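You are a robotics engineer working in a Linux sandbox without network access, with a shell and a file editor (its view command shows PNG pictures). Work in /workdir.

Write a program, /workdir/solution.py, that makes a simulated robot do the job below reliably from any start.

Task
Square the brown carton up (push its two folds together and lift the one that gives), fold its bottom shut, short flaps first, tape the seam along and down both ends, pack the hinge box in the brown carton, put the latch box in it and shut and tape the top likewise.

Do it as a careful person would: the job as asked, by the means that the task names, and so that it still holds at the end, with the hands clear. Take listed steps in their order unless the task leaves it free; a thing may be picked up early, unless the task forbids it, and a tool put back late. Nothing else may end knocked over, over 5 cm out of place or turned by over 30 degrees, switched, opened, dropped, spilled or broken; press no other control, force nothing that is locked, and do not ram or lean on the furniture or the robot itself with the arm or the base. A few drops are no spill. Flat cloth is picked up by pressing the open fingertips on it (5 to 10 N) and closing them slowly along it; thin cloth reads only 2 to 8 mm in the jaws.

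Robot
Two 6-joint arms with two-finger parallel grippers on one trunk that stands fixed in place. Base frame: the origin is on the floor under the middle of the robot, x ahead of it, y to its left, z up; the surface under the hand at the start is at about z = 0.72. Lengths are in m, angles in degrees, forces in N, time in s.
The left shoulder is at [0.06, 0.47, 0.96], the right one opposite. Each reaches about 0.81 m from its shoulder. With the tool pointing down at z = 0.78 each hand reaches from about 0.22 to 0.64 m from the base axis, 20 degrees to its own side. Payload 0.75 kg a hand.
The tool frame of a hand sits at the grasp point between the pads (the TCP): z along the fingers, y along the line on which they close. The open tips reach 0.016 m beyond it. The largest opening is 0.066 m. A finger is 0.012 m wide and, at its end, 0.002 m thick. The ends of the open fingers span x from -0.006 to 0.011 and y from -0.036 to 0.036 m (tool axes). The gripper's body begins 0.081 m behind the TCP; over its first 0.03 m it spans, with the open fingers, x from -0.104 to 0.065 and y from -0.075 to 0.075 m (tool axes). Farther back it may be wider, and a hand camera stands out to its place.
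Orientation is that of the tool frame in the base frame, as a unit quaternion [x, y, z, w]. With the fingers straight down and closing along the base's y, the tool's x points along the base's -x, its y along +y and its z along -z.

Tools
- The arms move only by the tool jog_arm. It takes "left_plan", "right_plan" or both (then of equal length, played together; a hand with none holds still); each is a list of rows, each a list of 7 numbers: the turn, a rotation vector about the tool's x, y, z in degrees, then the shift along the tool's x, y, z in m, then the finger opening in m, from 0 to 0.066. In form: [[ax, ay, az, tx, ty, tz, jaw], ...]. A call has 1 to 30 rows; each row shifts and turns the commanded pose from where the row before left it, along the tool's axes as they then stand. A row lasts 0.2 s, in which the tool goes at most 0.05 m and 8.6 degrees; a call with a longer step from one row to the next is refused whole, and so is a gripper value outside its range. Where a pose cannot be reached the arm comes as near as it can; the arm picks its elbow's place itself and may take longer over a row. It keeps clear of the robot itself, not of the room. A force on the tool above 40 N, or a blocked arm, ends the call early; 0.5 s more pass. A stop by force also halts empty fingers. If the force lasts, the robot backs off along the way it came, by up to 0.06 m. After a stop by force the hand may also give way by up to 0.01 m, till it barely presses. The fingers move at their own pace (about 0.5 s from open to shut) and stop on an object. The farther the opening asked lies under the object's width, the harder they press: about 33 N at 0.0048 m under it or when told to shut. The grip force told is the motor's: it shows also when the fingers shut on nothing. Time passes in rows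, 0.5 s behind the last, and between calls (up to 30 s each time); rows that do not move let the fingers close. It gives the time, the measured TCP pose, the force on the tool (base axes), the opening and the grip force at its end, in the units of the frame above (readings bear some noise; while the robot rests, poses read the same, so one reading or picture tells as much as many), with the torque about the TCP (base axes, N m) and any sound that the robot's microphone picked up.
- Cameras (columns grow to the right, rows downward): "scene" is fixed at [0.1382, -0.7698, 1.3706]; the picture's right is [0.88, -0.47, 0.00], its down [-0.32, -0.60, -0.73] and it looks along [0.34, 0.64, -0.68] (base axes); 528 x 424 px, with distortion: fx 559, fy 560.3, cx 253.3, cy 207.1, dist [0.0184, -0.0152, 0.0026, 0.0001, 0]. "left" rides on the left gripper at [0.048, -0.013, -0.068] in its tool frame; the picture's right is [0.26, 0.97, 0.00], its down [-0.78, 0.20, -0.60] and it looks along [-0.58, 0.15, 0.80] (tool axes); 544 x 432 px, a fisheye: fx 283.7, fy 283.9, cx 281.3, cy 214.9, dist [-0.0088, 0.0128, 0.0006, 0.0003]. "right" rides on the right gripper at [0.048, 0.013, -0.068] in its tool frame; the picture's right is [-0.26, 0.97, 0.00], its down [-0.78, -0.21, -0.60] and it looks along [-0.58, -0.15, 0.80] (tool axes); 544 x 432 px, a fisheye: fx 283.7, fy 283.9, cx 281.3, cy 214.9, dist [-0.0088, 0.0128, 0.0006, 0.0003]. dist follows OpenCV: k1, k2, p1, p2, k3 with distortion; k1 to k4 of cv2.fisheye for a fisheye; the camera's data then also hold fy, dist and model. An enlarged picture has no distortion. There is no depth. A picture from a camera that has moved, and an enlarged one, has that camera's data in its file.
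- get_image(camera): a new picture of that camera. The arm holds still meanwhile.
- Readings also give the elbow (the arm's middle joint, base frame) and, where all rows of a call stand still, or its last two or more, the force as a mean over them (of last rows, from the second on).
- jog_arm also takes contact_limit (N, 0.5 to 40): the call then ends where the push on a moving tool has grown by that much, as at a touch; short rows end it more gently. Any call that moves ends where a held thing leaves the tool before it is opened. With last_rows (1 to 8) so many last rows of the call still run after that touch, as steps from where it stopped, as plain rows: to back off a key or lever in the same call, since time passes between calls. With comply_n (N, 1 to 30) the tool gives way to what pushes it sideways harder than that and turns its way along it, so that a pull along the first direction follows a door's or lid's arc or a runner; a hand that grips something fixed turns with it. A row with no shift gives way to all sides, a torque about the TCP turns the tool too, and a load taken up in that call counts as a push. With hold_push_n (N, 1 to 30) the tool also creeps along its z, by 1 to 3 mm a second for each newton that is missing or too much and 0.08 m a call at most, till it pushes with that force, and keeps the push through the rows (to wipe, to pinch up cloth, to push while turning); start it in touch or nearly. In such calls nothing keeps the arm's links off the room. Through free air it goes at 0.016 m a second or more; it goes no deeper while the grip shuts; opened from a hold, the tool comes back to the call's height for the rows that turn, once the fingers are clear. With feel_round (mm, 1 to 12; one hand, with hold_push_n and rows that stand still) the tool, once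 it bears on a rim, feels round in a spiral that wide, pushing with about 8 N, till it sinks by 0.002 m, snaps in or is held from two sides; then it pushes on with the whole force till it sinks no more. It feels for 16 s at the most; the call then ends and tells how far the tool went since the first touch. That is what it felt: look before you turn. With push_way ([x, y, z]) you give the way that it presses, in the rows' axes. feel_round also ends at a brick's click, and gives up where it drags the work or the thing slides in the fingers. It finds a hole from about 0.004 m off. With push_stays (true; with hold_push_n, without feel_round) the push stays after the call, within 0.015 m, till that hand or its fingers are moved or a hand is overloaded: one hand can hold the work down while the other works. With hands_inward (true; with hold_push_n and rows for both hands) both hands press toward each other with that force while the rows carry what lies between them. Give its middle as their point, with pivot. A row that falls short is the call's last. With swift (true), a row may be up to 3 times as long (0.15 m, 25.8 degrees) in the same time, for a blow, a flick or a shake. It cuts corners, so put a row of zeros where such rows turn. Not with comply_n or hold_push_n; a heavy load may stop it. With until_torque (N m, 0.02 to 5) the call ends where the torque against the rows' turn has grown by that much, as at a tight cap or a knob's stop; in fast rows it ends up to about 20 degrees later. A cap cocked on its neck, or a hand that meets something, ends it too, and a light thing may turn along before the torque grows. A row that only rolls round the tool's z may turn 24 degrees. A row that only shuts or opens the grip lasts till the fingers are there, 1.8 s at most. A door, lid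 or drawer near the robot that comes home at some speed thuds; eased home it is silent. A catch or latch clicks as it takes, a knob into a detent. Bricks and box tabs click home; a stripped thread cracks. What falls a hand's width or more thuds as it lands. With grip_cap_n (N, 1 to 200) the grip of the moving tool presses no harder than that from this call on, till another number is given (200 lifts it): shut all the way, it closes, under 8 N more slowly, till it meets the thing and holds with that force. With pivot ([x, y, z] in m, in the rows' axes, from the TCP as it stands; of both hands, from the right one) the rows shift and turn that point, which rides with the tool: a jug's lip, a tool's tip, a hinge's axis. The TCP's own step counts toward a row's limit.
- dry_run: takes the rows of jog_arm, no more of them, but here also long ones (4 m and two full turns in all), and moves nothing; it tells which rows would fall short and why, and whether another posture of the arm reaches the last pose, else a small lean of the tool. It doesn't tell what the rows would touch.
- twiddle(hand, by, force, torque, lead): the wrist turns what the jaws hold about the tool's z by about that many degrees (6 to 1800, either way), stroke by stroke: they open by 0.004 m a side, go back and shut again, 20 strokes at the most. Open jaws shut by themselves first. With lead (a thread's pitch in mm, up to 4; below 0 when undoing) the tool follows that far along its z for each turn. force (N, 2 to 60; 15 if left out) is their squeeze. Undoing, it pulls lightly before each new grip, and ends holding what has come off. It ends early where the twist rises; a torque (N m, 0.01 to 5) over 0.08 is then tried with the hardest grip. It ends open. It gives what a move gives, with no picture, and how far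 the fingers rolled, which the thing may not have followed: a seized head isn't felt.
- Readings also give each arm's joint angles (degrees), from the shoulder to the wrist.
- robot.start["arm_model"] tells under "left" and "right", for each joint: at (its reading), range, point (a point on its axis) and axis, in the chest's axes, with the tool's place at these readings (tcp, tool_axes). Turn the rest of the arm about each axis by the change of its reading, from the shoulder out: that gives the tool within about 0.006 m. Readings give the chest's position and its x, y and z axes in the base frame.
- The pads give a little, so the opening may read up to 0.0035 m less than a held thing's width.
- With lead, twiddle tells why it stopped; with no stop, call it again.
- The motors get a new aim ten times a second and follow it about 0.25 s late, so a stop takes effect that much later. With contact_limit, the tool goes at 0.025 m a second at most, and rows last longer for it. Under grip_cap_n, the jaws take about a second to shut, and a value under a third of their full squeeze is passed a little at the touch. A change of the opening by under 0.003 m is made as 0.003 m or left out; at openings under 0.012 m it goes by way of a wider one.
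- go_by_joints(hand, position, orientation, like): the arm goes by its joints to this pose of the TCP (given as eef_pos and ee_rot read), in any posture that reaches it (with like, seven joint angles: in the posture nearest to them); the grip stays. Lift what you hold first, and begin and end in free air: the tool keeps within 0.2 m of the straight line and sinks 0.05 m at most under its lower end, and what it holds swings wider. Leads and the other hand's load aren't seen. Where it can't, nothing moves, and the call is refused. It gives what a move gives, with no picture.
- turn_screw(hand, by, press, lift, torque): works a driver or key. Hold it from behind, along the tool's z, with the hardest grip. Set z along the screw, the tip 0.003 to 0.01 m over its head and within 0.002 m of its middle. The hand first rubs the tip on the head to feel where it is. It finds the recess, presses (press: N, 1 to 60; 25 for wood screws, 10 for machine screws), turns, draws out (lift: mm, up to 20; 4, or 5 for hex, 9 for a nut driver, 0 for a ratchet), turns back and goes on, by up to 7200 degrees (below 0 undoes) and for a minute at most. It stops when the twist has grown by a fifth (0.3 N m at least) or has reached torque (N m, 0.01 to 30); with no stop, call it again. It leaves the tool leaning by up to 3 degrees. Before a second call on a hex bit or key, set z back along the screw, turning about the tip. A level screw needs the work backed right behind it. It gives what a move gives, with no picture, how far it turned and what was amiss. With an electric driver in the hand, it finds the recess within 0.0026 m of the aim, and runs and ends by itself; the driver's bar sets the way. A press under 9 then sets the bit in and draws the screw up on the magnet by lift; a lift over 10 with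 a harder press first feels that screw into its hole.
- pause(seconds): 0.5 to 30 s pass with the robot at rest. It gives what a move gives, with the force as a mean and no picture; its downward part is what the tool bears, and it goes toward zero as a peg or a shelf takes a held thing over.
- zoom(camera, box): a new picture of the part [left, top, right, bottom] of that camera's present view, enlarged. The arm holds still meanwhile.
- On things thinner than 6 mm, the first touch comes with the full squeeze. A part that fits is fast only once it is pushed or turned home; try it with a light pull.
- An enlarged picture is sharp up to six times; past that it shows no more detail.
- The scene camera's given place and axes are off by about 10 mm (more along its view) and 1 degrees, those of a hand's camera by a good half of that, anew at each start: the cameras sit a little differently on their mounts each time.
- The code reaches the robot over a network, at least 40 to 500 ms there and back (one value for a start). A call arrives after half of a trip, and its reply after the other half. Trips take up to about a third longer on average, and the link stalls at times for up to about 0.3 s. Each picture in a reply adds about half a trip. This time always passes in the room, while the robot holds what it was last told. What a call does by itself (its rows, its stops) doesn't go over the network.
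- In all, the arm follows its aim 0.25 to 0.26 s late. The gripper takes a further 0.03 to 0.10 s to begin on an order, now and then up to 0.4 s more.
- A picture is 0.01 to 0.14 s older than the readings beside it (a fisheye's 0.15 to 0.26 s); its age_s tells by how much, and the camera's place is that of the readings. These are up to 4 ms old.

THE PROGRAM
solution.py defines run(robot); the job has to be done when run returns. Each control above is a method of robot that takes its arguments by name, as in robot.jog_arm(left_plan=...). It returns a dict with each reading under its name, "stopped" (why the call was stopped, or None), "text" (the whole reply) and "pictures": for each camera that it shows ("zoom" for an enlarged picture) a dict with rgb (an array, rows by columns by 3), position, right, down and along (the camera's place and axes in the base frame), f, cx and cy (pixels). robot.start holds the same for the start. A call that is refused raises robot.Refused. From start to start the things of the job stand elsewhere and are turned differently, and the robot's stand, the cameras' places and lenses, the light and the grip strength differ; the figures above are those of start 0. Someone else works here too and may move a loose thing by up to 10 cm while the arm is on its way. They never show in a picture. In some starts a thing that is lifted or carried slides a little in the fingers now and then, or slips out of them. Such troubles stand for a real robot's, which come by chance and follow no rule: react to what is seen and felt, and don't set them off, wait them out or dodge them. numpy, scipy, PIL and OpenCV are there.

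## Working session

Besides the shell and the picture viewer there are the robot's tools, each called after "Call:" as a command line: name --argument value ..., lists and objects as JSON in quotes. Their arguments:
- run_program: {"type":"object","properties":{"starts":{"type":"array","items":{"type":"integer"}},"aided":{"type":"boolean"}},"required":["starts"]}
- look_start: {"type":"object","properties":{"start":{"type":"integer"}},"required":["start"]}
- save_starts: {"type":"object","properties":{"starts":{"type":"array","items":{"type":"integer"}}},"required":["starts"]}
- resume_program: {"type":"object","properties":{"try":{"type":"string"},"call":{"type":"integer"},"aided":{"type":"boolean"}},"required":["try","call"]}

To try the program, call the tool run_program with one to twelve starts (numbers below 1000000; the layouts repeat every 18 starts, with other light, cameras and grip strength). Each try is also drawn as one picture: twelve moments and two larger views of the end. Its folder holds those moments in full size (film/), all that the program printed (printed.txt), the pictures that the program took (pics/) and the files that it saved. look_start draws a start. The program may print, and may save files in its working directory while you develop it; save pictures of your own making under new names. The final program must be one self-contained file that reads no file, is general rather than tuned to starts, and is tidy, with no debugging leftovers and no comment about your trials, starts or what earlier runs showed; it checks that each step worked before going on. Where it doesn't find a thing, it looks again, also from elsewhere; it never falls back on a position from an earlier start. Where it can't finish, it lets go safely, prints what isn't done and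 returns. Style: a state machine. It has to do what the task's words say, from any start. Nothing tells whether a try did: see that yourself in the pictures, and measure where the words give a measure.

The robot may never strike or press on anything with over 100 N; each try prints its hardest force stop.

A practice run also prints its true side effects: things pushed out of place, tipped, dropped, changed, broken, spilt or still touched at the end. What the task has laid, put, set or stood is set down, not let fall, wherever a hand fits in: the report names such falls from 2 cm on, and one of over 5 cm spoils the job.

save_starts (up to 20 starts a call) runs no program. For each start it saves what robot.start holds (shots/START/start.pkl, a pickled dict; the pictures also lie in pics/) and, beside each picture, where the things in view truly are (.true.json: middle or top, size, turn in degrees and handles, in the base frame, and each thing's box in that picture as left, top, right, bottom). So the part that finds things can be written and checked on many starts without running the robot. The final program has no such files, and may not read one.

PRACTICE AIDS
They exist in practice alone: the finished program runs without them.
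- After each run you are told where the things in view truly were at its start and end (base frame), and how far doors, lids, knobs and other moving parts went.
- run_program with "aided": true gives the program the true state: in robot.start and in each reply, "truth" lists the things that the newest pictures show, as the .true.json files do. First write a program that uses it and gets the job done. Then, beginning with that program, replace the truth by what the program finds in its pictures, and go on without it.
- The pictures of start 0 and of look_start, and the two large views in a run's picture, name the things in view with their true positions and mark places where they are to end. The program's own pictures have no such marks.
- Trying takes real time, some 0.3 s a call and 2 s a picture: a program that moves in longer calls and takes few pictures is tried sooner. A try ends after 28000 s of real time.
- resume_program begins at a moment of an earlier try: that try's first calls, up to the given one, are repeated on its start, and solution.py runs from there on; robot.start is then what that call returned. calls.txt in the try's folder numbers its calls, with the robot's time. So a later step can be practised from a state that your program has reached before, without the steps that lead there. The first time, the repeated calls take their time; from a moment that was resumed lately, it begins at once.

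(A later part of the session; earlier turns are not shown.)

View /tmp/c1.png

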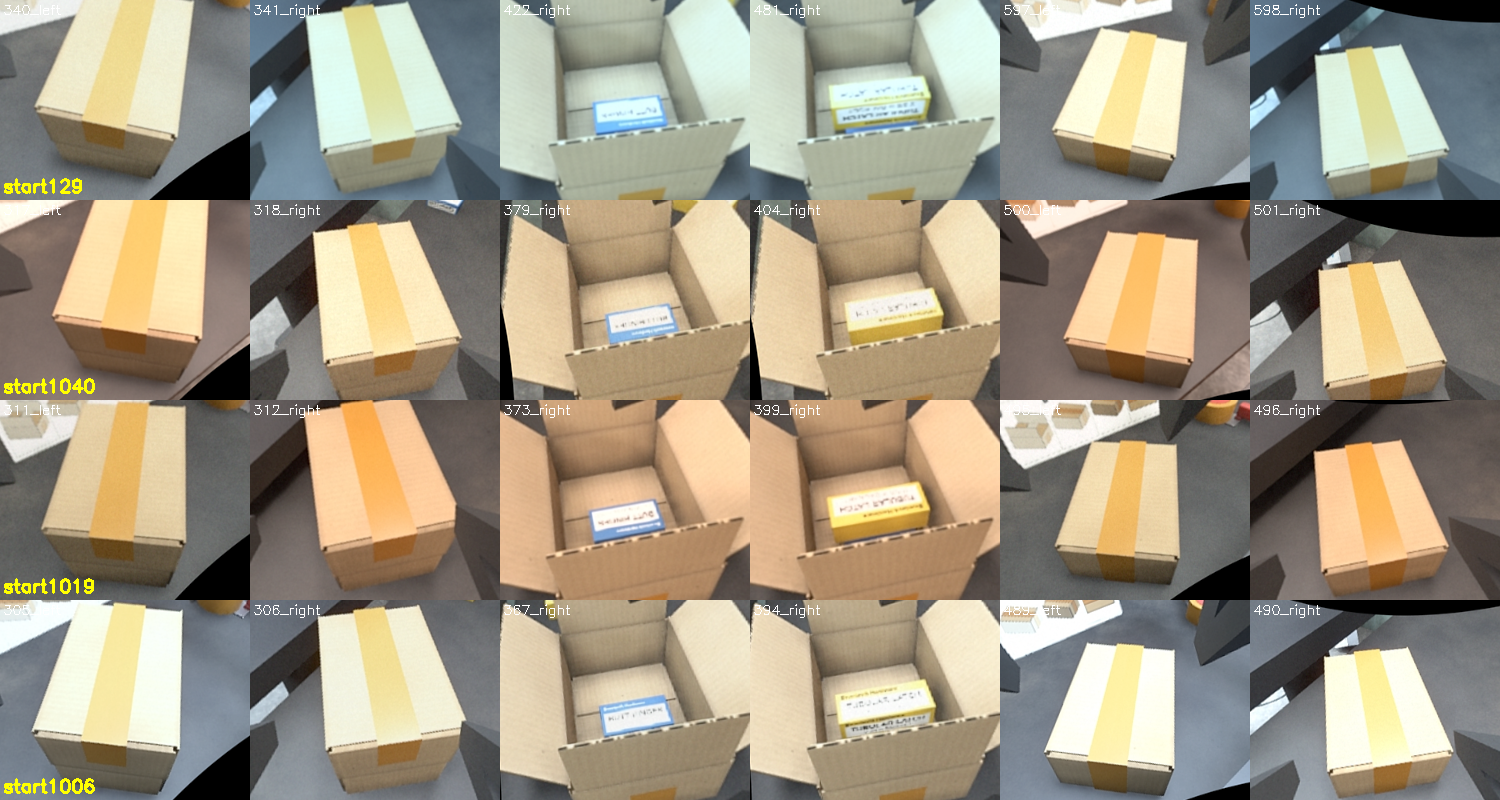

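View /tmp/c2.png

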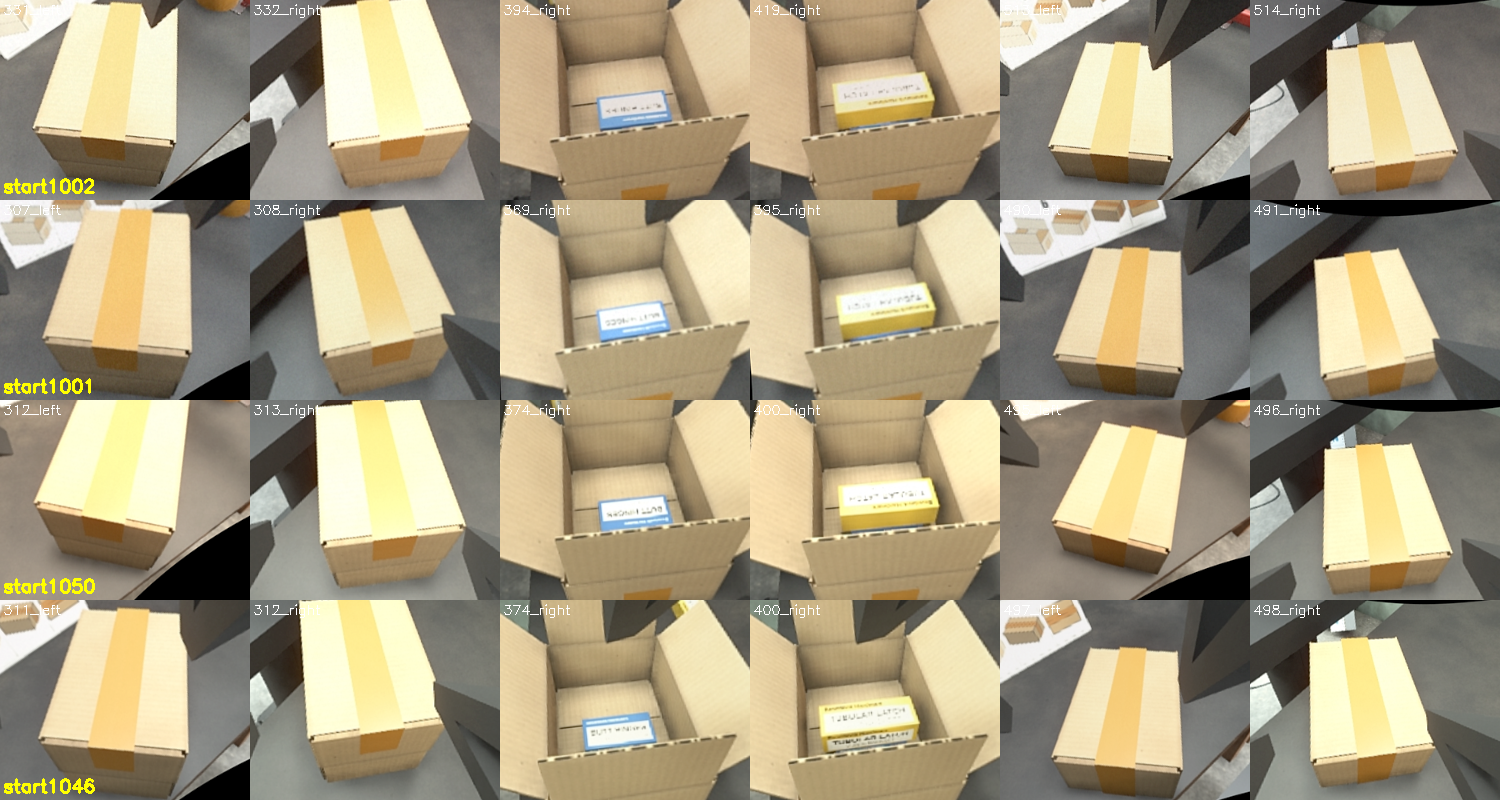

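Call:
run_program --starts '[130,131,132,133,134,135,136,137,138,139]'

```text
start 130: the program ran to its end; ended at 967 s after 450 calls; force stops 0; side effects: none; picture: runs/103_start130/film.png
truly, at the start (base frame, m): brown carton middle [0.32, -0.135, 0.722], turned -90.0 degrees; hinge box middle [0.289, 0.209, 0.734], turned 125.0 degrees; brown carton inside top [0.28, -0.135, 0.798], turned -90.0 degrees; latch box middle [0.476, 0.156, 0.737], turned -110.0 degrees; brown carton back wall middle [0.32, -0.285, 0.731], turned to 178.0 degrees (shut 90.0, open 0.0); brown carton back top flap middle [0.404, -0.285, 0.731], turned to 0.0 degrees (shut 90.0, open 0.0); brown carton front top flap middle [0.404, -0.135, 0.722], turned to 0.0 degrees (shut 90.0, open 0.0); brown carton left wall middle [0.32, -0.1, 0.728], turned to 2.0 degrees (shut 90.0, open 0.0); brown carton left top flap middle [0.4, -0.1, 0.728], turned to 0.0 degrees (shut 90.0, open 0.0); brown carton back bottom flap middle [0.236, -0.285, 0.731], turned to 0.0 degrees (shut 90.0, open 0.0); brown carton front bottom flap middle [0.236, -0.135, 0.722], turned to 0.0 degrees (shut 90.0, open 0.0); brown carton left bottom flap middle [0.24, -0.1, 0.728], turned to 0.0 degrees (shut 90.0, open 0.0); leaflet middle [0.699, -0.21, 0.853], turned -90.0 degrees; red tape gun middle [0.354, -0.556, 0.749], turned 10.0 degrees
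truly, at the end (base frame, m): brown carton middle [0.415, -0.077, 0.767], turned -46.0 degrees; brown carton right top flap middle [0.41, -0.184, 0.809], turned to 90.0 degrees (shut 90.0, open 0.0); red tape gun middle [0.355, -0.555, 0.749], turned 11.0 degrees; brown carton back top flap middle [0.331, -0.157, 0.813], turned to 90.1 degrees (shut 90.0, open 0.0); brown carton right wall middle [0.437, -0.211, 0.767], turned to 89.9 degrees (shut 90.0, open 0.0); brown carton back wall middle [0.304, -0.183, 0.767], turned to 90.1 degrees (shut 90.0, open 0.0); brown carton front top flap middle [0.387, -0.104, 0.813], turned to 90.3 degrees (shut 90.0, open 0.0); brown carton left top flap middle [0.308, -0.077, 0.809], turned to 90.0 degrees (shut 90.0, open 0.0); leaflet middle [0.699, -0.21, 0.853], turned -90.0 degrees; brown carton left wall middle [0.282, -0.05, 0.767], turned to 89.9 degrees (shut 90.0, open 0.0)
truly, parts that move: brown carton back wall turns from 90 (shut) to 0 (open) degrees: 178 at the start, 45 to 178 on the way, 90.1 at the end; brown carton back top flap turns from 90 (shut) to 0 (open) degrees: 0 at the start, -77.4 to 91.1 on the way, 90.1 at the end; brown carton front top flap turns from 90 (shut) to 0 (open) degrees: 0 at the start, -75.5 to 91.1 on the way, 90.3 at the end; brown carton left wall turns from 90 (shut) to 0 (open) degrees: 2 at the start, 2 to 135 on the way, 89.9 at the end; brown carton left top flap turns from 90 (shut) to 0 (open) degrees: 0 at the start, 0 to 144.1 on the way, 90 at the end; brown carton back bottom flap turns from 90 (shut) to 0 (open) degrees: 0 at the start, -47.7 to 90.7 on the way, 90 at the end; brown carton front bottom flap turns from 90 (shut) to 0 (open) degrees: 0 at the start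, -40.1 to 90.7 on the way, 90 at the end; brown carton left bottom flap turns from 90 (shut) to 0 (open) degrees: 0 at the start, 0 to 143.9 on the way, 89.7 at the end

start 131: the program ran to its end; ended at 1028 s after 473 calls; force stops 0; side effects: none; picture: runs/103_start131/film.png
truly, at the start (base frame, m): brown carton middle [0.37, -0.135, 0.722], turned -90.0 degrees; hinge box middle [0.294, 0.056, 0.734], turned -35.0 degrees; brown carton inside top [0.33, -0.135, 0.798], turned -90.0 degrees; latch box middle [0.285, 0.203, 0.737], turned -126.0 degrees; brown carton left wall middle [0.37, -0.1, 0.728], turned to 2.0 degrees (shut 90.0, open 0.0); brown carton back wall middle [0.37, -0.285, 0.731], turned to 178.0 degrees (shut 90.0, open 0.0); brown carton front top flap middle [0.454, -0.135, 0.722], turned to 0.0 degrees (shut 90.0, open 0.0); brown carton front bottom flap middle [0.286, -0.135, 0.722], turned to 0.0 degrees (shut 90.0, open 0.0); brown carton left top flap middle [0.45, -0.1, 0.728], turned to 0.0 degrees (shut 90.0, open 0.0); brown carton back top flap middle [0.454, -0.285, 0.731], turned to 0.0 degrees (shut 90.0, open 0.0); brown carton left bottom flap middle [0.29, -0.1, 0.728], turned to 0.0 degrees (shut 90.0, open 0.0); brown carton back bottom flap middle [0.286, -0.285, 0.731], turned to 0.0 degrees (shut 90.0, open 0.0); leaflet middle [0.749, -0.21, 0.853], turned -90.0 degrees; red tape gun middle [0.404, -0.556, 0.749], turned 10.0 degrees
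truly, at the end (base frame, m): brown carton middle [0.413, -0.08, 0.767], turned -47.0 degrees; brown carton right top flap middle [0.407, -0.186, 0.809], turned to 90.0 degrees (shut 90.0, open 0.0); red tape gun middle [0.405, -0.557, 0.749], turned 10.0 degrees; brown carton right wall middle [0.433, -0.214, 0.767], turned to 89.9 degrees (shut 90.0, open 0.0); brown carton back top flap middle [0.329, -0.159, 0.813], turned to 90.1 degrees (shut 90.0, open 0.0); brown carton back wall middle [0.301, -0.185, 0.767], turned to 90.1 degrees (shut 90.0, open 0.0); brown carton front top flap middle [0.385, -0.106, 0.813], turned to 90.3 degrees (shut 90.0, open 0.0); brown carton left top flap middle [0.307, -0.079, 0.809], turned to 90.0 degrees (shut 90.0, open 0.0); brown carton left wall middle [0.28, -0.051, 0.767], turned to 89.9 degrees (shut 90.0, open 0.0)
truly, parts that move: brown carton left wall turns from 90 (shut) to 0 (open) degrees: 2 at the start, 2 to 135 on the way, 89.9 at the end; brown carton back wall turns from 90 (shut) to 0 (open) degrees: 178 at the start, 45 to 178 on the way, 90.1 at the end; brown carton front top flap turns from 90 (shut) to 0 (open) degrees: 0 at the start, -76.7 to 91.3 on the way, 90.3 at the end; brown carton front bottom flap turns from 90 (shut) to 0 (open) degrees: 0 at the start, -39.7 to 90.8 on the way, 90 at the end; brown carton left top flap turns from 90 (shut) to 0 (open) degrees: 0 at the start, 0 to 144.2 on the way, 90 at the end; brown carton back top flap turns from 90 (shut) to 0 (open) degrees: 0 at the start, -77.7 to 91.3 on the way, 90.1 at the end; brown carton left bottom flap turns from 90 (shut) to 0 (open) degrees: 0 at the start, 0 to 144.4 on the way, 89.7 at the end; brown carton back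 bottom flap turns from 90 (shut) to 0 (open) degrees: 0 at the start, -51.1 to 90.8 on the way, 90 at the end

start 132: the program ran to its end; ended at 992 s after 460 calls; force stops 0; side effects: none; picture: runs/103_start132/film.png
truly, at the start (base frame, m): brown carton middle [0.42, -0.185, 0.722], turned -90.0 degrees; hinge box middle [0.41, 0.122, 0.734], turned 110.0 degrees; brown carton inside top [0.38, -0.185, 0.798], turned -90.0 degrees; latch box middle [0.557, 0.009, 0.737], turned 130.0 degrees; brown carton back wall middle [0.42, -0.335, 0.731], turned to 178.0 degrees (shut 90.0, open 0.0); brown carton back bottom flap middle [0.336, -0.335, 0.731], turned to 0.0 degrees (shut 90.0, open 0.0); brown carton back top flap middle [0.504, -0.335, 0.731], turned to 0.0 degrees (shut 90.0, open 0.0); brown carton front bottom flap middle [0.336, -0.185, 0.722], turned to 0.0 degrees (shut 90.0, open 0.0); brown carton front top flap middle [0.504, -0.185, 0.722], turned to 0.0 degrees (shut 90.0, open 0.0); red tape gun middle [0.454, -0.606, 0.749], turned 10.0 degrees; brown carton left wall middle [0.42, -0.15, 0.728], turned to 2.0 degrees (shut 90.0, open 0.0); brown carton left bottom flap middle [0.34, -0.15, 0.728], turned to 0.0 degrees (shut 90.0, open 0.0); brown carton left top flap middle [0.5, -0.15, 0.728], turned to 0.0 degrees (shut 90.0, open 0.0)
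truly, at the end (base frame, m): brown carton middle [0.415, -0.077, 0.767], turned -47.0 degrees; brown carton right top flap middle [0.41, -0.183, 0.809], turned to 90.0 degrees (shut 90.0, open 0.0); brown carton right wall middle [0.437, -0.211, 0.767], turned to 89.9 degrees (shut 90.0, open 0.0); brown carton back top flap middle [0.332, -0.156, 0.813], turned to 90.1 degrees (shut 90.0, open 0.0); brown carton back wall middle [0.304, -0.183, 0.767], turned to 90.1 degrees (shut 90.0, open 0.0); red tape gun middle [0.452, -0.605, 0.749], turned 11.0 degrees; brown carton front top flap middle [0.388, -0.103, 0.813], turned to 90.3 degrees (shut 90.0, open 0.0); brown carton left top flap middle [0.309, -0.076, 0.809], turned to 90.0 degrees (shut 90.0, open 0.0); brown carton left wall middle [0.283, -0.049, 0.767], turned to 89.9 degrees (shut 90.0, open 0.0)
truly, parts that move: brown carton back wall turns from 90 (shut) to 0 (open) degrees: 178 at the start, 45 to 178 on the way, 90.1 at the end; brown carton back bottom flap turns from 90 (shut) to 0 (open) degrees: 0 at the start, -52.9 to 90.6 on the way, 90 at the end; brown carton back top flap turns from 90 (shut) to 0 (open) degrees: 0 at the start, -74.6 to 91.1 on the way, 90.1 at the end; brown carton front bottom flap turns from 90 (shut) to 0 (open) degrees: 0 at the start, -38.2 to 90.6 on the way, 90 at the end; brown carton front top flap turns from 90 (shut) to 0 (open) degrees: 0 at the start, -76.5 to 91.1 on the way, 90.3 at the end; brown carton left wall turns from 90 (shut) to 0 (open) degrees: 2 at the start, 2 to 135 on the way, 89.9 at the end; brown carton left bottom flap turns from 90 (shut) to 0 (open) degrees: 0 at the start, 0 to 144.3 on the way, 89.7 at the end; brown carton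 left top flap turns from 90 (shut) to 0 (open) degrees: 0 at the start, 0 to 144 on the way, 90 at the end

start 133: the program ran to its end; ended at 1009 s after 478 calls; force stops 0; side effects: none; picture: runs/103_start133/film.png
truly, at the start (base frame, m): brown carton middle [0.456, -0.15, 0.722], turned -89.0 degrees; hinge box middle [0.353, 0.098, 0.734], turned 70.0 degrees; brown carton inside top [0.416, -0.151, 0.798], turned -89.0 degrees; latch box middle [0.459, 0.125, 0.737], turned 69.0 degrees; brown carton back bottom flap middle [0.375, -0.301, 0.731], turned to 0.0 degrees (shut 90.0, open 0.0); brown carton back wall middle [0.458, -0.3, 0.731], turned to 178.0 degrees (shut 90.0, open 0.0); brown carton left bottom flap middle [0.376, -0.116, 0.728], turned to 0.0 degrees (shut 90.0, open 0.0); brown carton left wall middle [0.455, -0.115, 0.728], turned to 2.0 degrees (shut 90.0, open 0.0); brown carton right bottom flap middle [0.379, -0.337, 0.724], turned to -0.0 degrees (shut 90.0, open 0.0); brown carton right wall middle [0.459, -0.335, 0.724], turned to 2.0 degrees (shut 90.0, open 0.0); brown carton back top flap middle [0.542, -0.299, 0.731], turned to 0.0 degrees (shut 90.0, open 0.0); brown carton left top flap middle [0.535, -0.114, 0.728], turned to 0.0 degrees (shut 90.0, open 0.0); brown carton right top flap middle [0.539, -0.334, 0.724], turned to -0.0 degrees (shut 90.0, open 0.0); brown carton front bottom flap middle [0.372, -0.152, 0.722], turned to 0.0 degrees (shut 90.0, open 0.0); brown carton front top flap middle [0.54, -0.149, 0.722], turned to 0.0 degrees (shut 90.0, open 0.0); leaflet middle [0.731, -0.306, 0.853], turned -92.0 degrees
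truly, at the end (base frame, m): brown carton middle [0.41, -0.082, 0.767], turned -47.0 degrees; brown carton right top flap middle [0.403, -0.188, 0.809], turned to 90.0 degrees (shut 90.0, open 0.0); red tape gun middle [0.376, -0.585, 0.749], turned 20.0 degrees; brown carton right wall middle [0.429, -0.217, 0.767], turned to 90.0 degrees (shut 90.0, open 0.0); brown carton back top flap middle [0.325, -0.16, 0.813], turned to 90.2 degrees (shut 90.0, open 0.0); brown carton back wall middle [0.297, -0.186, 0.767], turned to 90.0 degrees (shut 90.0, open 0.0); brown carton front top flap middle [0.382, -0.108, 0.813], turned to 90.3 degrees (shut 90.0, open 0.0); brown carton back bottom flap middle [0.325, -0.16, 0.722], turned to 90.0 degrees (shut 90.0, open 0.0); brown carton left top flap middle [0.304, -0.08, 0.809], turned to 90.0 degrees (shut 90.0, open 0.0); leaflet middle [0.731, -0.306, 0.853], turned -92.0 degrees; brown carton left wall middle [0.278, -0.052, 0.767], turned to 90.0 degrees (shut 90.0, open 0.0)
truly, parts that move: brown carton back bottom flap turns from 90 (shut) to 0 (open) degrees: 0 at the start, -48.4 to 90.9 on the way, 90 at the end; brown carton back wall turns from 90 (shut) to 0 (open) degrees: 178 at the start, 45 to 178 on the way, 90 at the end; brown carton left bottom flap turns from 90 (shut) to 0 (open) degrees: 0 at the start, 0 to 144.4 on the way, 89.7 at the end; brown carton left wall turns from 90 (shut) to 0 (open) degrees: 2 at the start, 2 to 135 on the way, 90 at the end; brown carton right bottom flap turns from 90 (shut) to 0 (open) degrees: -0 at the start, -0 to 143.8 on the way, 89.7 at the end; brown carton right wall turns from 90 (shut) to 0 (open) degrees: 2 at the start, 2 to 135 on the way, 90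 at the end; brown carton back top flap turns from 90 (shut) to 0 (open) degrees: 0 at the start, -74.9 to 91.1 on the way, 90.2 at the end; brown carton left top flap turns from 90 (shut) to 0 (open) degrees: 0 at the start, 0 to 144.2 on the way, 90 at the end
While packing the boxes: the arm was stopped: stopped in row 6 (left hand): the held thing left the tool; the commanded pose is now the measured one.

start 134: the program ran to its end; ended at 933 s after 460 calls; force stops 0; side effects: none; picture: runs/103_start134/film.png
truly, at the start (base frame, m): brown carton middle [0.419, -0.008, 0.722], turned -69.0 degrees; hinge box middle [0.316, 0.32, 0.734], turned 80.0 degrees; brown carton inside top [0.382, -0.022, 0.798], turned -69.0 degrees; latch box middle [0.416, 0.204, 0.737], turned -90.0 degrees; brown carton left bottom flap middle [0.332, -0.004, 0.728], turned to 0.0 degrees (shut 90.0, open 0.0); brown carton front bottom flap middle [0.341, -0.038, 0.722], turned to 0.0 degrees (shut 90.0, open 0.0); brown carton left wall middle [0.406, 0.025, 0.728], turned to 2.0 degrees (shut 90.0, open 0.0); brown carton back bottom flap middle [0.396, -0.178, 0.731], turned to 0.0 degrees (shut 90.0, open 0.0); brown carton back wall middle [0.474, -0.147, 0.731], turned to 178.0 degrees (shut 90.0, open 0.0); brown carton left top flap middle [0.481, 0.054, 0.728], turned to 0.0 degrees (shut 90.0, open 0.0); brown carton front top flap middle [0.497, 0.023, 0.722], turned to 0.0 degrees (shut 90.0, open 0.0); brown carton back top flap middle [0.552, -0.117, 0.731], turned to 0.0 degrees (shut 90.0, open 0.0); leaflet middle [0.737, -0.093, 0.853], turned -86.0 degrees
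truly, at the end (base frame, m): brown carton middle [0.416, -0.085, 0.767], turned -48.0 degrees; red tape gun middle [0.369, -0.465, 0.749], turned 24.0 degrees; brown carton right top flap middle [0.409, -0.191, 0.809], turned to 90.0 degrees (shut 90.0, open 0.0); brown carton right wall middle [0.434, -0.22, 0.767], turned to 89.9 degrees (shut 90.0, open 0.0); brown carton back top flap middle [0.33, -0.163, 0.813], turned to 90.2 degrees (shut 90.0, open 0.0); brown carton back wall middle [0.302, -0.189, 0.767], turned to 90.1 degrees (shut 90.0, open 0.0); brown carton front top flap middle [0.387, -0.111, 0.813], turned to 90.3 degrees (shut 90.0, open 0.0); brown carton back bottom flap middle [0.33, -0.163, 0.722], turned to 90.0 degrees (shut 90.0, open 0.0); brown carton left top flap middle [0.309, -0.083, 0.809], turned to 90.0 degrees (shut 90.0, open 0.0); brown carton left wall middle [0.283, -0.055, 0.767], turned to 89.9 degrees (shut 90.0, open 0.0)
truly, parts that move: brown carton left bottom flap turns from 90 (shut) to 0 (open) degrees: 0 at the start, 0 to 144.1 on the way, 89.7 at the end; brown carton front bottom flap turns from 90 (shut) to 0 (open) degrees: 0 at the start, -41.6 to 90.6 on the way, 90 at the end; brown carton left wall turns from 90 (shut) to 0 (open) degrees: 2 at the start, 2 to 135 on the way, 89.9 at the end; brown carton back bottom flap turns from 90 (shut) to 0 (open) degrees: 0 at the start, -51 to 90.7 on the way, 90 at the end; brown carton back wall turns from 90 (shut) to 0 (open) degrees: 178 at the start, 45 to 178 on the way, 90.1 at the end; brown carton left top flap turns from 90 (shut) to 0 (open) degrees: 0 at the start, 0 to 144.3 on the way, 90 at the end; brown carton front top flap turns from 90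 (shut) to 0 (open) degrees: 0 at the start, -76.5 to 91 on the way, 90.3 at the end; brown carton back top flap turns from 90 (shut) to 0 (open) degrees: 0 at the start, -76 to 91 on the way, 90.2 at the end

start 135: the program ran to its end; ended at 994 s after 515 calls; force stops 0; side effects: none; picture: runs/103_start135/film.png
truly, at the start (base frame, m): brown carton middle [0.378, -0.147, 0.722], turned -77.0 degrees; hinge box middle [0.401, 0.041, 0.734], turned 64.0 degrees; brown carton inside top [0.34, -0.155, 0.798], turned -77.0 degrees; latch box middle [0.523, 0.062, 0.737], turned -109.0 degrees; brown carton back wall middle [0.411, -0.293, 0.731], turned to 178.0 degrees (shut 90.0, open 0.0); brown carton right wall middle [0.419, -0.327, 0.724], turned to 2.0 degrees (shut 90.0, open 0.0); brown carton back top flap middle [0.493, -0.275, 0.731], turned to 0.0 degrees (shut 90.0, open 0.0); brown carton right top flap middle [0.497, -0.31, 0.724], turned to -0.0 degrees (shut 90.0, open 0.0); brown carton back bottom flap middle [0.329, -0.311, 0.731], turned to 0.0 degrees (shut 90.0, open 0.0); brown carton right bottom flap middle [0.341, -0.345, 0.724], turned to -0.0 degrees (shut 90.0, open 0.0); brown carton front top flap middle [0.46, -0.128, 0.722], turned to 0.0 degrees (shut 90.0, open 0.0); brown carton left wall middle [0.371, -0.112, 0.728], turned to 2.0 degrees (shut 90.0, open 0.0); brown carton front bottom flap middle [0.297, -0.165, 0.722], turned to 0.0 degrees (shut 90.0, open 0.0); brown carton left top flap middle [0.449, -0.095, 0.728], turned to 0.0 degrees (shut 90.0, open 0.0); brown carton left bottom flap middle [0.293, -0.13, 0.728], turned to 0.0 degrees (shut 90.0, open 0.0); leaflet middle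 [0.751, -0.267, 0.853], turned -91.0 degrees
truly, at the end (base frame, m): brown carton middle [0.415, -0.083, 0.767], turned -48.0 degrees; brown carton right top flap middle [0.408, -0.189, 0.809], turned to 90.0 degrees (shut 90.0, open 0.0); brown carton right wall middle [0.433, -0.218, 0.767], turned to 90.0 degrees (shut 90.0, open 0.0); brown carton back top flap middle [0.33, -0.16, 0.813], turned to 90.2 degrees (shut 90.0, open 0.0); brown carton back wall middle [0.301, -0.186, 0.767], turned to 90.0 degrees (shut 90.0, open 0.0); red tape gun middle [0.417, -0.63, 0.749], turned 8.0 degrees; brown carton front top flap middle [0.387, -0.109, 0.813], turned to 90.3 degrees (shut 90.0, open 0.0); brown carton back bottom flap middle [0.33, -0.16, 0.722], turned to 90.0 degrees (shut 90.0, open 0.0); brown carton left top flap middle [0.309, -0.08, 0.809], turned to 90.0 degrees (shut 90.0, open 0.0); brown carton left wall middle [0.283, -0.052, 0.767], turned to 90.0 degrees (shut 90.0, open 0.0); leaflet middle [0.751, -0.267, 0.853], turned -91.0 degrees
truly, parts that move: brown carton back wall turns from 90 (shut) to 0 (open) degrees: 178 at the start, 45 to 178 on the way, 90 at the end; brown carton right wall turns from 90 (shut) to 0 (open) degrees: 2 at the start, 2 to 135 on the way, 90 at the end; brown carton back top flap turns from 90 (shut) to 0 (open) degrees: 0 at the start, -74.6 to 90.9 on the way, 90.2 at the end; brown carton right top flap turns from 90 (shut) to 0 (open) degrees: -0 at the start, -0 to 144.1 on the way, 90 at the end; brown carton back bottom flap turns from 90 (shut) to 0 (open) degrees: 0 at the start, -49.7 to 90.7 on the way, 90 at the end; brown carton right bottom flap turns from 90 (shut) to 0 (open) degrees: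 -0 at the start, -0 to 144.3 on the way, 89.7 at the end; brown carton front top flap turns from 90 (shut) to 0 (open) degrees: 0 at the start, -76 to 90.9 on the way, 90.3 at the end; brown carton left wall turns from 90 (shut) to 0 (open) degrees: 2 at the start, 2 to 135 on the way, 90 at the end
While making room: the arm was stopped: stopped in row 4 (left hand): the held thing left the tool; the commanded pose is now the measured one.
While packing the boxes: the latch box is not where it was.

start 136: the program ran to its end; ended at 970 s after 498 calls; force stops 0; side effects: none; picture: runs/103_start136/film.png
truly, at the start (base frame, m): brown carton middle [0.312, -0.051, 0.722], turned -81.0 degrees; hinge box middle [0.292, 0.144, 0.734], turned 69.0 degrees; brown carton inside top [0.273, -0.058, 0.798], turned -81.0 degrees; latch box middle [0.577, 0.053, 0.737], turned -109.0 degrees; brown carton back top flap middle [0.418, -0.187, 0.731], turned to 0.0 degrees (shut 90.0, open 0.0); brown carton back wall middle [0.335, -0.2, 0.731], turned to 178.0 degrees (shut 90.0, open 0.0); brown carton front top flap middle [0.395, -0.038, 0.722], turned to 0.0 degrees (shut 90.0, open 0.0); brown carton left top flap middle [0.386, -0.004, 0.728], turned to 0.0 degrees (shut 90.0, open 0.0); brown carton left wall middle [0.307, -0.017, 0.728], turned to 2.0 degrees (shut 90.0, open 0.0); brown carton back bottom flap middle [0.252, -0.212, 0.731], turned to 0.0 degrees (shut 90.0, open 0.0); brown carton front bottom flap middle [0.229, -0.064, 0.722], turned to 0.0 degrees (shut 90.0, open 0.0); brown carton left bottom flap middle [0.228, -0.029, 0.728], turned to 0.0 degrees (shut 90.0, open 0.0); leaflet middle [0.716, -0.256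, 0.853], turned -89.0 degrees
truly, at the end (base frame, m): brown carton middle [0.412, -0.079, 0.767], turned -47.0 degrees; brown carton right top flap middle [0.406, -0.185, 0.809], turned to 90.0 degrees (shut 90.0, open 0.0); brown carton right wall middle [0.433, -0.213, 0.767], turned to 89.5 degrees (shut 90.0, open 0.0); brown carton back top flap middle [0.328, -0.158, 0.813], turned to 90.2 degrees (shut 90.0, open 0.0); red tape gun middle [0.421, -0.591, 0.749], turned 1.0 degrees; brown carton back wall middle [0.301, -0.184, 0.767], turned to 90.5 degrees (shut 90.0, open 0.0); brown carton front top flap middle [0.384, -0.105, 0.813], turned to 90.3 degrees (shut 90.0, open 0.0); brown carton left top flap middle [0.306, -0.078, 0.809], turned to 90.0 degrees (shut 90.0, open 0.0); leaflet middle [0.716, -0.256, 0.853], turned -89.0 degrees; brown carton left wall middle [0.28, -0.05, 0.767], turned to 89.5 degrees (shut 90.0, open 0.0)
truly, parts that move: brown carton back top flap turns from 90 (shut) to 0 (open) degrees: 0 at the start, -76 to 90.8 on the way, 90.2 at the end; brown carton back wall turns from 90 (shut) to 0 (open) degrees: 178 at the start, 45 to 178 on the way, 90.5 at the end; brown carton front top flap turns from 90 (shut) to 0 (open) degrees: 0 at the start, -76.8 to 90.9 on the way, 90.3 at the end; brown carton left top flap turns from 90 (shut) to 0 (open) degrees: 0 at the start, 0 to 144 on the way, 90 at the end; brown carton left wall turns from 90 (shut) to 0 (open) degrees: 2 at the start, 2 to 135 on the way, 89.5 at the end; brown carton back bottom flap turns from 90 (shut) to 0 (open) degrees: 0 at the start, -47.9 to 90.5 on the way, 90 at the end; brown carton front bottom flap turns from 90 (shut) to 0 (open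) degrees: 0 at the start, -44.4 to 90.5 on the way, 90 at the end; brown carton left bottom flap turns from 90 (shut) to 0 (open) degrees: 0 at the start, 0 to 144.2 on the way, 89.7 at the end
While packing the boxes: the latch box is not where it was.

start 137: the program ran to its end; ended at 988 s after 458 calls; force stops 0; side effects: none; picture: runs/103_start137/film.png
truly, at the start (base frame, m): brown carton middle [0.274, -0.051, 0.722], turned -81.0 degrees; hinge box middle [0.229, 0.2, 0.734], turned 72.0 degrees; brown carton inside top [0.235, -0.057, 0.798], turned -81.0 degrees; latch box middle [0.402, 0.185, 0.737], turned -114.0 degrees; brown carton front top flap middle [0.357, -0.038, 0.722], turned to 0.0 degrees (shut 90.0, open 0.0); brown carton left top flap middle [0.348, -0.004, 0.728], turned to 0.0 degrees (shut 90.0, open 0.0); brown carton left wall middle [0.269, -0.016, 0.728], turned to 2.0 degrees (shut 90.0, open 0.0); brown carton back top flap middle [0.38, -0.186, 0.731], turned to 0.0 degrees (shut 90.0, open 0.0); brown carton back wall middle [0.298, -0.199, 0.731], turned to 178.0 degrees (shut 90.0, open 0.0); brown carton left bottom flap middle [0.19, -0.029, 0.728], turned to 0.0 degrees (shut 90.0, open 0.0); brown carton front bottom flap middle [0.192, -0.064, 0.722], turned to 0.0 degrees (shut 90.0, open 0.0); brown carton back bottom flap middle [0.215, -0.212, 0.731], turned to 0.0 degrees (shut 90.0, open 0.0); folding rule middle [0.73, 0.31, 0.737], turned -92.0 degrees; leaflet middle [0.694, -0.255, 0.853], turned -97.0 degrees
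truly, at the end (base frame, m): brown carton middle [0.411, -0.08, 0.767], turned -46.0 degrees; red tape gun middle [0.378, -0.517, 0.749], turned 36.0 degrees; brown carton right top flap middle [0.407, -0.187, 0.809], turned to 90.0 degrees (shut 90.0, open 0.0); brown carton right wall middle [0.433, -0.214, 0.767], turned to 89.9 degrees (shut 90.0, open 0.0); brown carton back top flap middle [0.328, -0.16, 0.813], turned to 90.2 degrees (shut 90.0, open 0.0); brown carton back wall middle [0.3, -0.186, 0.767], turned to 90.1 degrees (shut 90.0, open 0.0); brown carton front top flap middle [0.384, -0.107, 0.813], turned to 90.3 degrees (shut 90.0, open 0.0); brown carton back bottom flap middle [0.328, -0.16, 0.722], turned to 90.0 degrees (shut 90.0, open 0.0); brown carton left top flap middle [0.305, -0.08, 0.809], turned to 90.0 degrees (shut 90.0, open 0.0); leaflet middle [0.694, -0.255, 0.853], turned -97.0 degrees; brown carton left wall middle [0.278, -0.053, 0.767], turned to 89.9 degrees (shut 90.0, open 0.0)
truly, parts that move: brown carton front top flap turns from 90 (shut) to 0 (open) degrees: 0 at the start, -79.8 to 91.1 on the way, 90.3 at the end; brown carton left top flap turns from 90 (shut) to 0 (open) degrees: 0 at the start, 0 to 144.3 on the way, 90 at the end; brown carton left wall turns from 90 (shut) to 0 (open) degrees: 2 at the start, 2 to 135 on the way, 89.9 at the end; brown carton back top flap turns from 90 (shut) to 0 (open) degrees: 0 at the start, -76.4 to 91.1 on the way, 90.2 at the end; brown carton back wall turns from 90 (shut) to 0 (open) degrees: 178 at the start, 45 to 178 on the way, 90.1 at the end; brown carton left bottom flap turns from 90 (shut) to 0 (open) degrees: 0 at the start, 0 to 144.2 on the way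, 89.7 at the end; brown carton front bottom flap turns from 90 (shut) to 0 (open) degrees: 0 at the start, -45.1 to 90.7 on the way, 90 at the end; brown carton back bottom flap turns from 90 (shut) to 0 (open) degrees: 0 at the start, -52.4 to 90.7 on the way, 90 at the end

start 138: the program ran to its end; ended at 961 s after 466 calls; force stops 0; side effects: none; picture: runs/103_start138/film.png
truly, at the start (base frame, m): brown carton middle [0.458, -0.233, 0.722], turned -72.0 degrees; hinge box middle [0.377, 0.107, 0.734], turned -113.0 degrees; brown carton inside top [0.42, -0.245, 0.798], turned -72.0 degrees; latch box middle [0.337, -0.033, 0.737], turned -12.0 degrees; brown carton back bottom flap middle [0.424, -0.401, 0.731], turned to 0.0 degrees (shut 90.0, open 0.0); brown carton back wall middle [0.504, -0.376, 0.731], turned to 178.0 degrees (shut 90.0, open 0.0); brown carton back top flap middle [0.584, -0.35, 0.731], turned to 0.0 degrees (shut 90.0, open 0.0); brown carton front bottom flap middle [0.378, -0.259, 0.722], turned to 0.0 degrees (shut 90.0, open 0.0); red tape gun middle [0.453, -0.624, 0.749], turned 22.0 degrees; brown carton left bottom flap middle [0.371, -0.224, 0.728], turned to 0.0 degrees (shut 90.0, open 0.0); brown carton left wall middle [0.447, -0.2, 0.728], turned to 2.0 degrees (shut 90.0, open 0.0); brown carton front top flap middle [0.538, -0.207, 0.722], turned to 0.0 degrees (shut 90.0, open 0.0); brown carton left top flap middle [0.523, -0.175, 0.728], turned to 0.0 degrees (shut 90.0, open 0.0); leaflet middle [0.759, -0.228, 0.853], turned -81.0 degrees
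truly, at the end (base frame, m): brown carton middle [0.416, -0.08, 0.767], turned -47.0 degrees; brown carton right top flap middle [0.41, -0.186, 0.809], turned to 90.0 degrees (shut 90.0, open 0.0); brown carton right wall middle [0.436, -0.214, 0.767], turned to 89.8 degrees (shut 90.0, open 0.0); brown carton back top flap middle [0.332, -0.158, 0.813], turned to 90.1 degrees (shut 90.0, open 0.0); brown carton back wall middle [0.304, -0.184, 0.767], turned to 90.2 degrees (shut 90.0, open 0.0); red tape gun middle [0.45, -0.622, 0.749], turned 23.0 degrees; brown carton front top flap middle [0.388, -0.106, 0.813], turned to 90.3 degrees (shut 90.0, open 0.0); brown carton back bottom flap middle [0.332, -0.158, 0.722], turned to 90.0 degrees (shut 90.0, open 0.0); brown carton left top flap middle [0.31, -0.078, 0.809], turned to 90.0 degrees (shut 90.0, open 0.0); brown carton left wall middle [0.284, -0.05, 0.767], turned to 89.8 degrees (shut 90.0, open 0.0)
truly, parts that move: brown carton back bottom flap turns from 90 (shut) to 0 (open) degrees: 0 at the start, -51.6 to 90.8 on the way, 90 at the end; brown carton back wall turns from 90 (shut) to 0 (open) degrees: 178 at the start, 45 to 178 on the way, 90.2 at the end; brown carton back top flap turns from 90 (shut) to 0 (open) degrees: 0 at the start, -75.2 to 90.9 on the way, 90.1 at the end; brown carton front bottom flap turns from 90 (shut) to 0 (open) degrees: 0 at the start, -39.5 to 90.8 on the way, 90 at the end; brown carton left bottom flap turns from 90 (shut) to 0 (open) degrees: 0 at the start, 0 to 144.3 on the way, 89.7 at the end; brown carton left wall turns from 90 (shut) to 0 (open) degrees: 2 at the start, 2 to 135 on the way, 89.8 at the end; brown carton front top flap turns from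 90 (shut) to 0 (open) degrees: 0 at the start, -74.8 to 90.9 on the way, 90.3 at the end; brown carton left top flap turns from 90 (shut) to 0 (open) degrees: 0 at the start, 0 to 144.1 on the way, 90 at the end

start 139: the program ran to its end; ended at 970 s after 466 calls; force stops 0; side effects: none; picture: runs/103_start139/film.png
truly, at the start (base frame, m): hinge box middle [0.296, 0.113, 0.734], turned -67.0 degrees; brown carton inside top [0.43, -0.196, 0.798], turned -116.0 degrees; latch box middle [0.436, 0.08, 0.737], turned -69.0 degrees; brown carton back bottom flap middle [0.324, -0.311, 0.731], turned to 0.0 degrees (shut 90.0, open 0.0); brown carton front bottom flap middle [0.39, -0.176, 0.722], turned to 0.0 degrees (shut 90.0, open 0.0); brown carton left bottom flap middle [0.409, -0.146, 0.728], turned to 0.0 degrees (shut 90.0, open 0.0); brown carton back wall middle [0.4, -0.348, 0.731], turned to 178.0 degrees (shut 90.0, open 0.0); brown carton right bottom flap middle [0.313, -0.345, 0.724], turned to -0.0 degrees (shut 90.0, open 0.0); brown carton left wall middle [0.481, -0.181, 0.728], turned to 2.0 degrees (shut 90.0, open 0.0); brown carton right wall middle [0.385, -0.38, 0.724], turned to 2.0 degrees (shut 90.0, open 0.0); brown carton back top flap middle [0.475, -0.384, 0.731], turned to 0.0 degrees (shut 90.0, open 0.0); brown carton front top flap middle [0.541, -0.249, 0.722], turned to 0.0 degrees (shut 90.0, open 0.0); brown carton left top flap middle [0.552, -0.216, 0.728], turned to 0.0 degrees (shut 90.0, open 0.0); brown carton right top flap middle [0.457, -0.414, 0.724], turned to -0.0 degrees (shut 90.0, open 0.0)
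truly, at the end (base frame, m): brown carton middle [0.417, -0.078, 0.767], turned -47.0 degrees; brown carton right top flap middle [0.411, -0.184, 0.809], turned to 90.0 degrees (shut 90.0, open 0.0); brown carton right wall middle [0.437, -0.212, 0.767], turned to 89.7 degrees (shut 90.0, open 0.0); brown carton back top flap middle [0.333, -0.157, 0.813], turned to 90.1 degrees (shut 90.0, open 0.0); brown carton back wall middle [0.305, -0.183, 0.767], turned to 90.3 degrees (shut 90.0, open 0.0); red tape gun middle [0.367, -0.619, 0.749], turned -1.0 degrees; brown carton front top flap middle [0.389, -0.104, 0.813], turned to 90.3 degrees (shut 90.0, open 0.0); brown carton left top flap middle [0.311, -0.076, 0.809], turned to 90.0 degrees (shut 90.0, open 0.0); brown carton left wall middle [0.285, -0.048, 0.767], turned to 89.7 degrees (shut 90.0, open 0.0); leaflet middle [0.737, -0.224, 0.853], turned -99.0 degrees
truly, parts that move: brown carton back bottom flap turns from 90 (shut) to 0 (open) degrees: 0 at the start, -51.9 to 90.5 on the way, 90 at the end; brown carton front bottom flap turns from 90 (shut) to 0 (open) degrees: 0 at the start, -41.7 to 90.5 on the way, 90 at the end; brown carton left bottom flap turns from 90 (shut) to 0 (open) degrees: 0 at the start, 0 to 143.8 on the way, 89.7 at the end; brown carton back wall turns from 90 (shut) to 0 (open) degrees: 178 at the start, 45 to 178 on the way, 90.3 at the end; brown carton right bottom flap turns from 90 (shut) to 0 (open) degrees: -0 at the start, -0 to 144.2 on the way, 89.7 at the end; brown carton left wall turns from 90 (shut) to 0 (open) degrees: 2 at the start, 2 to 135 on the way, 89.7 at the end; brown carton right wall turns from 90 (shut) to 0 (open) degrees: 2 at the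 start, 2 to 135 on the way, 89.7 at the end; brown carton back top flap turns from 90 (shut) to 0 (open) degrees: 0 at the start, -74.9 to 90.8 on the way, 90.1 at the end
```

```bash
cd /workdir/fin; python3 chk.py /tmp/c3.png 103_start130 103_start131 103_start132 103_start133 103_start134; python3 chk.py /tmp/c4.png 103_start135 103_start136 103_start137 103_start138 103_start139; for s in 130 131 132 133 134 135 136 137 138 139; do echo "== $s"; cat ../runs/103_start$s/printed.txt; done
```

```text
103_start130 [301, 483] [362, 386]
103_start131 [323, 508] [383, 410]
103_start132 [310, 494] [371, 397]
103_start133 [309, 512] [371, 391, 419]
103_start134 [309, 493] [370, 395]
103_start135 [328, 551] [389, 406, 457]
103_start136 [306, 532] [367, 384, 437]
103_start137 [308, 492] [368, 394]
103_start138 [320, 499] [381, 404]
103_start139 [317, 500] [378, 403]
== 130
== 131
== 132
== 133
While packing the boxes: the arm was stopped: stopped in row 6 (left hand): the held thing left the tool; the commanded pose is now the measured one.
== 134
== 135
While making room: the arm was stopped: stopped in row 4 (left hand): the held thing left the tool; the commanded pose is now the measured one.
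While packing the boxes: the latch box is not where it was.
== 136
While packing the boxes: the latch box is not where it was.
== 137
== 138
== 139
```

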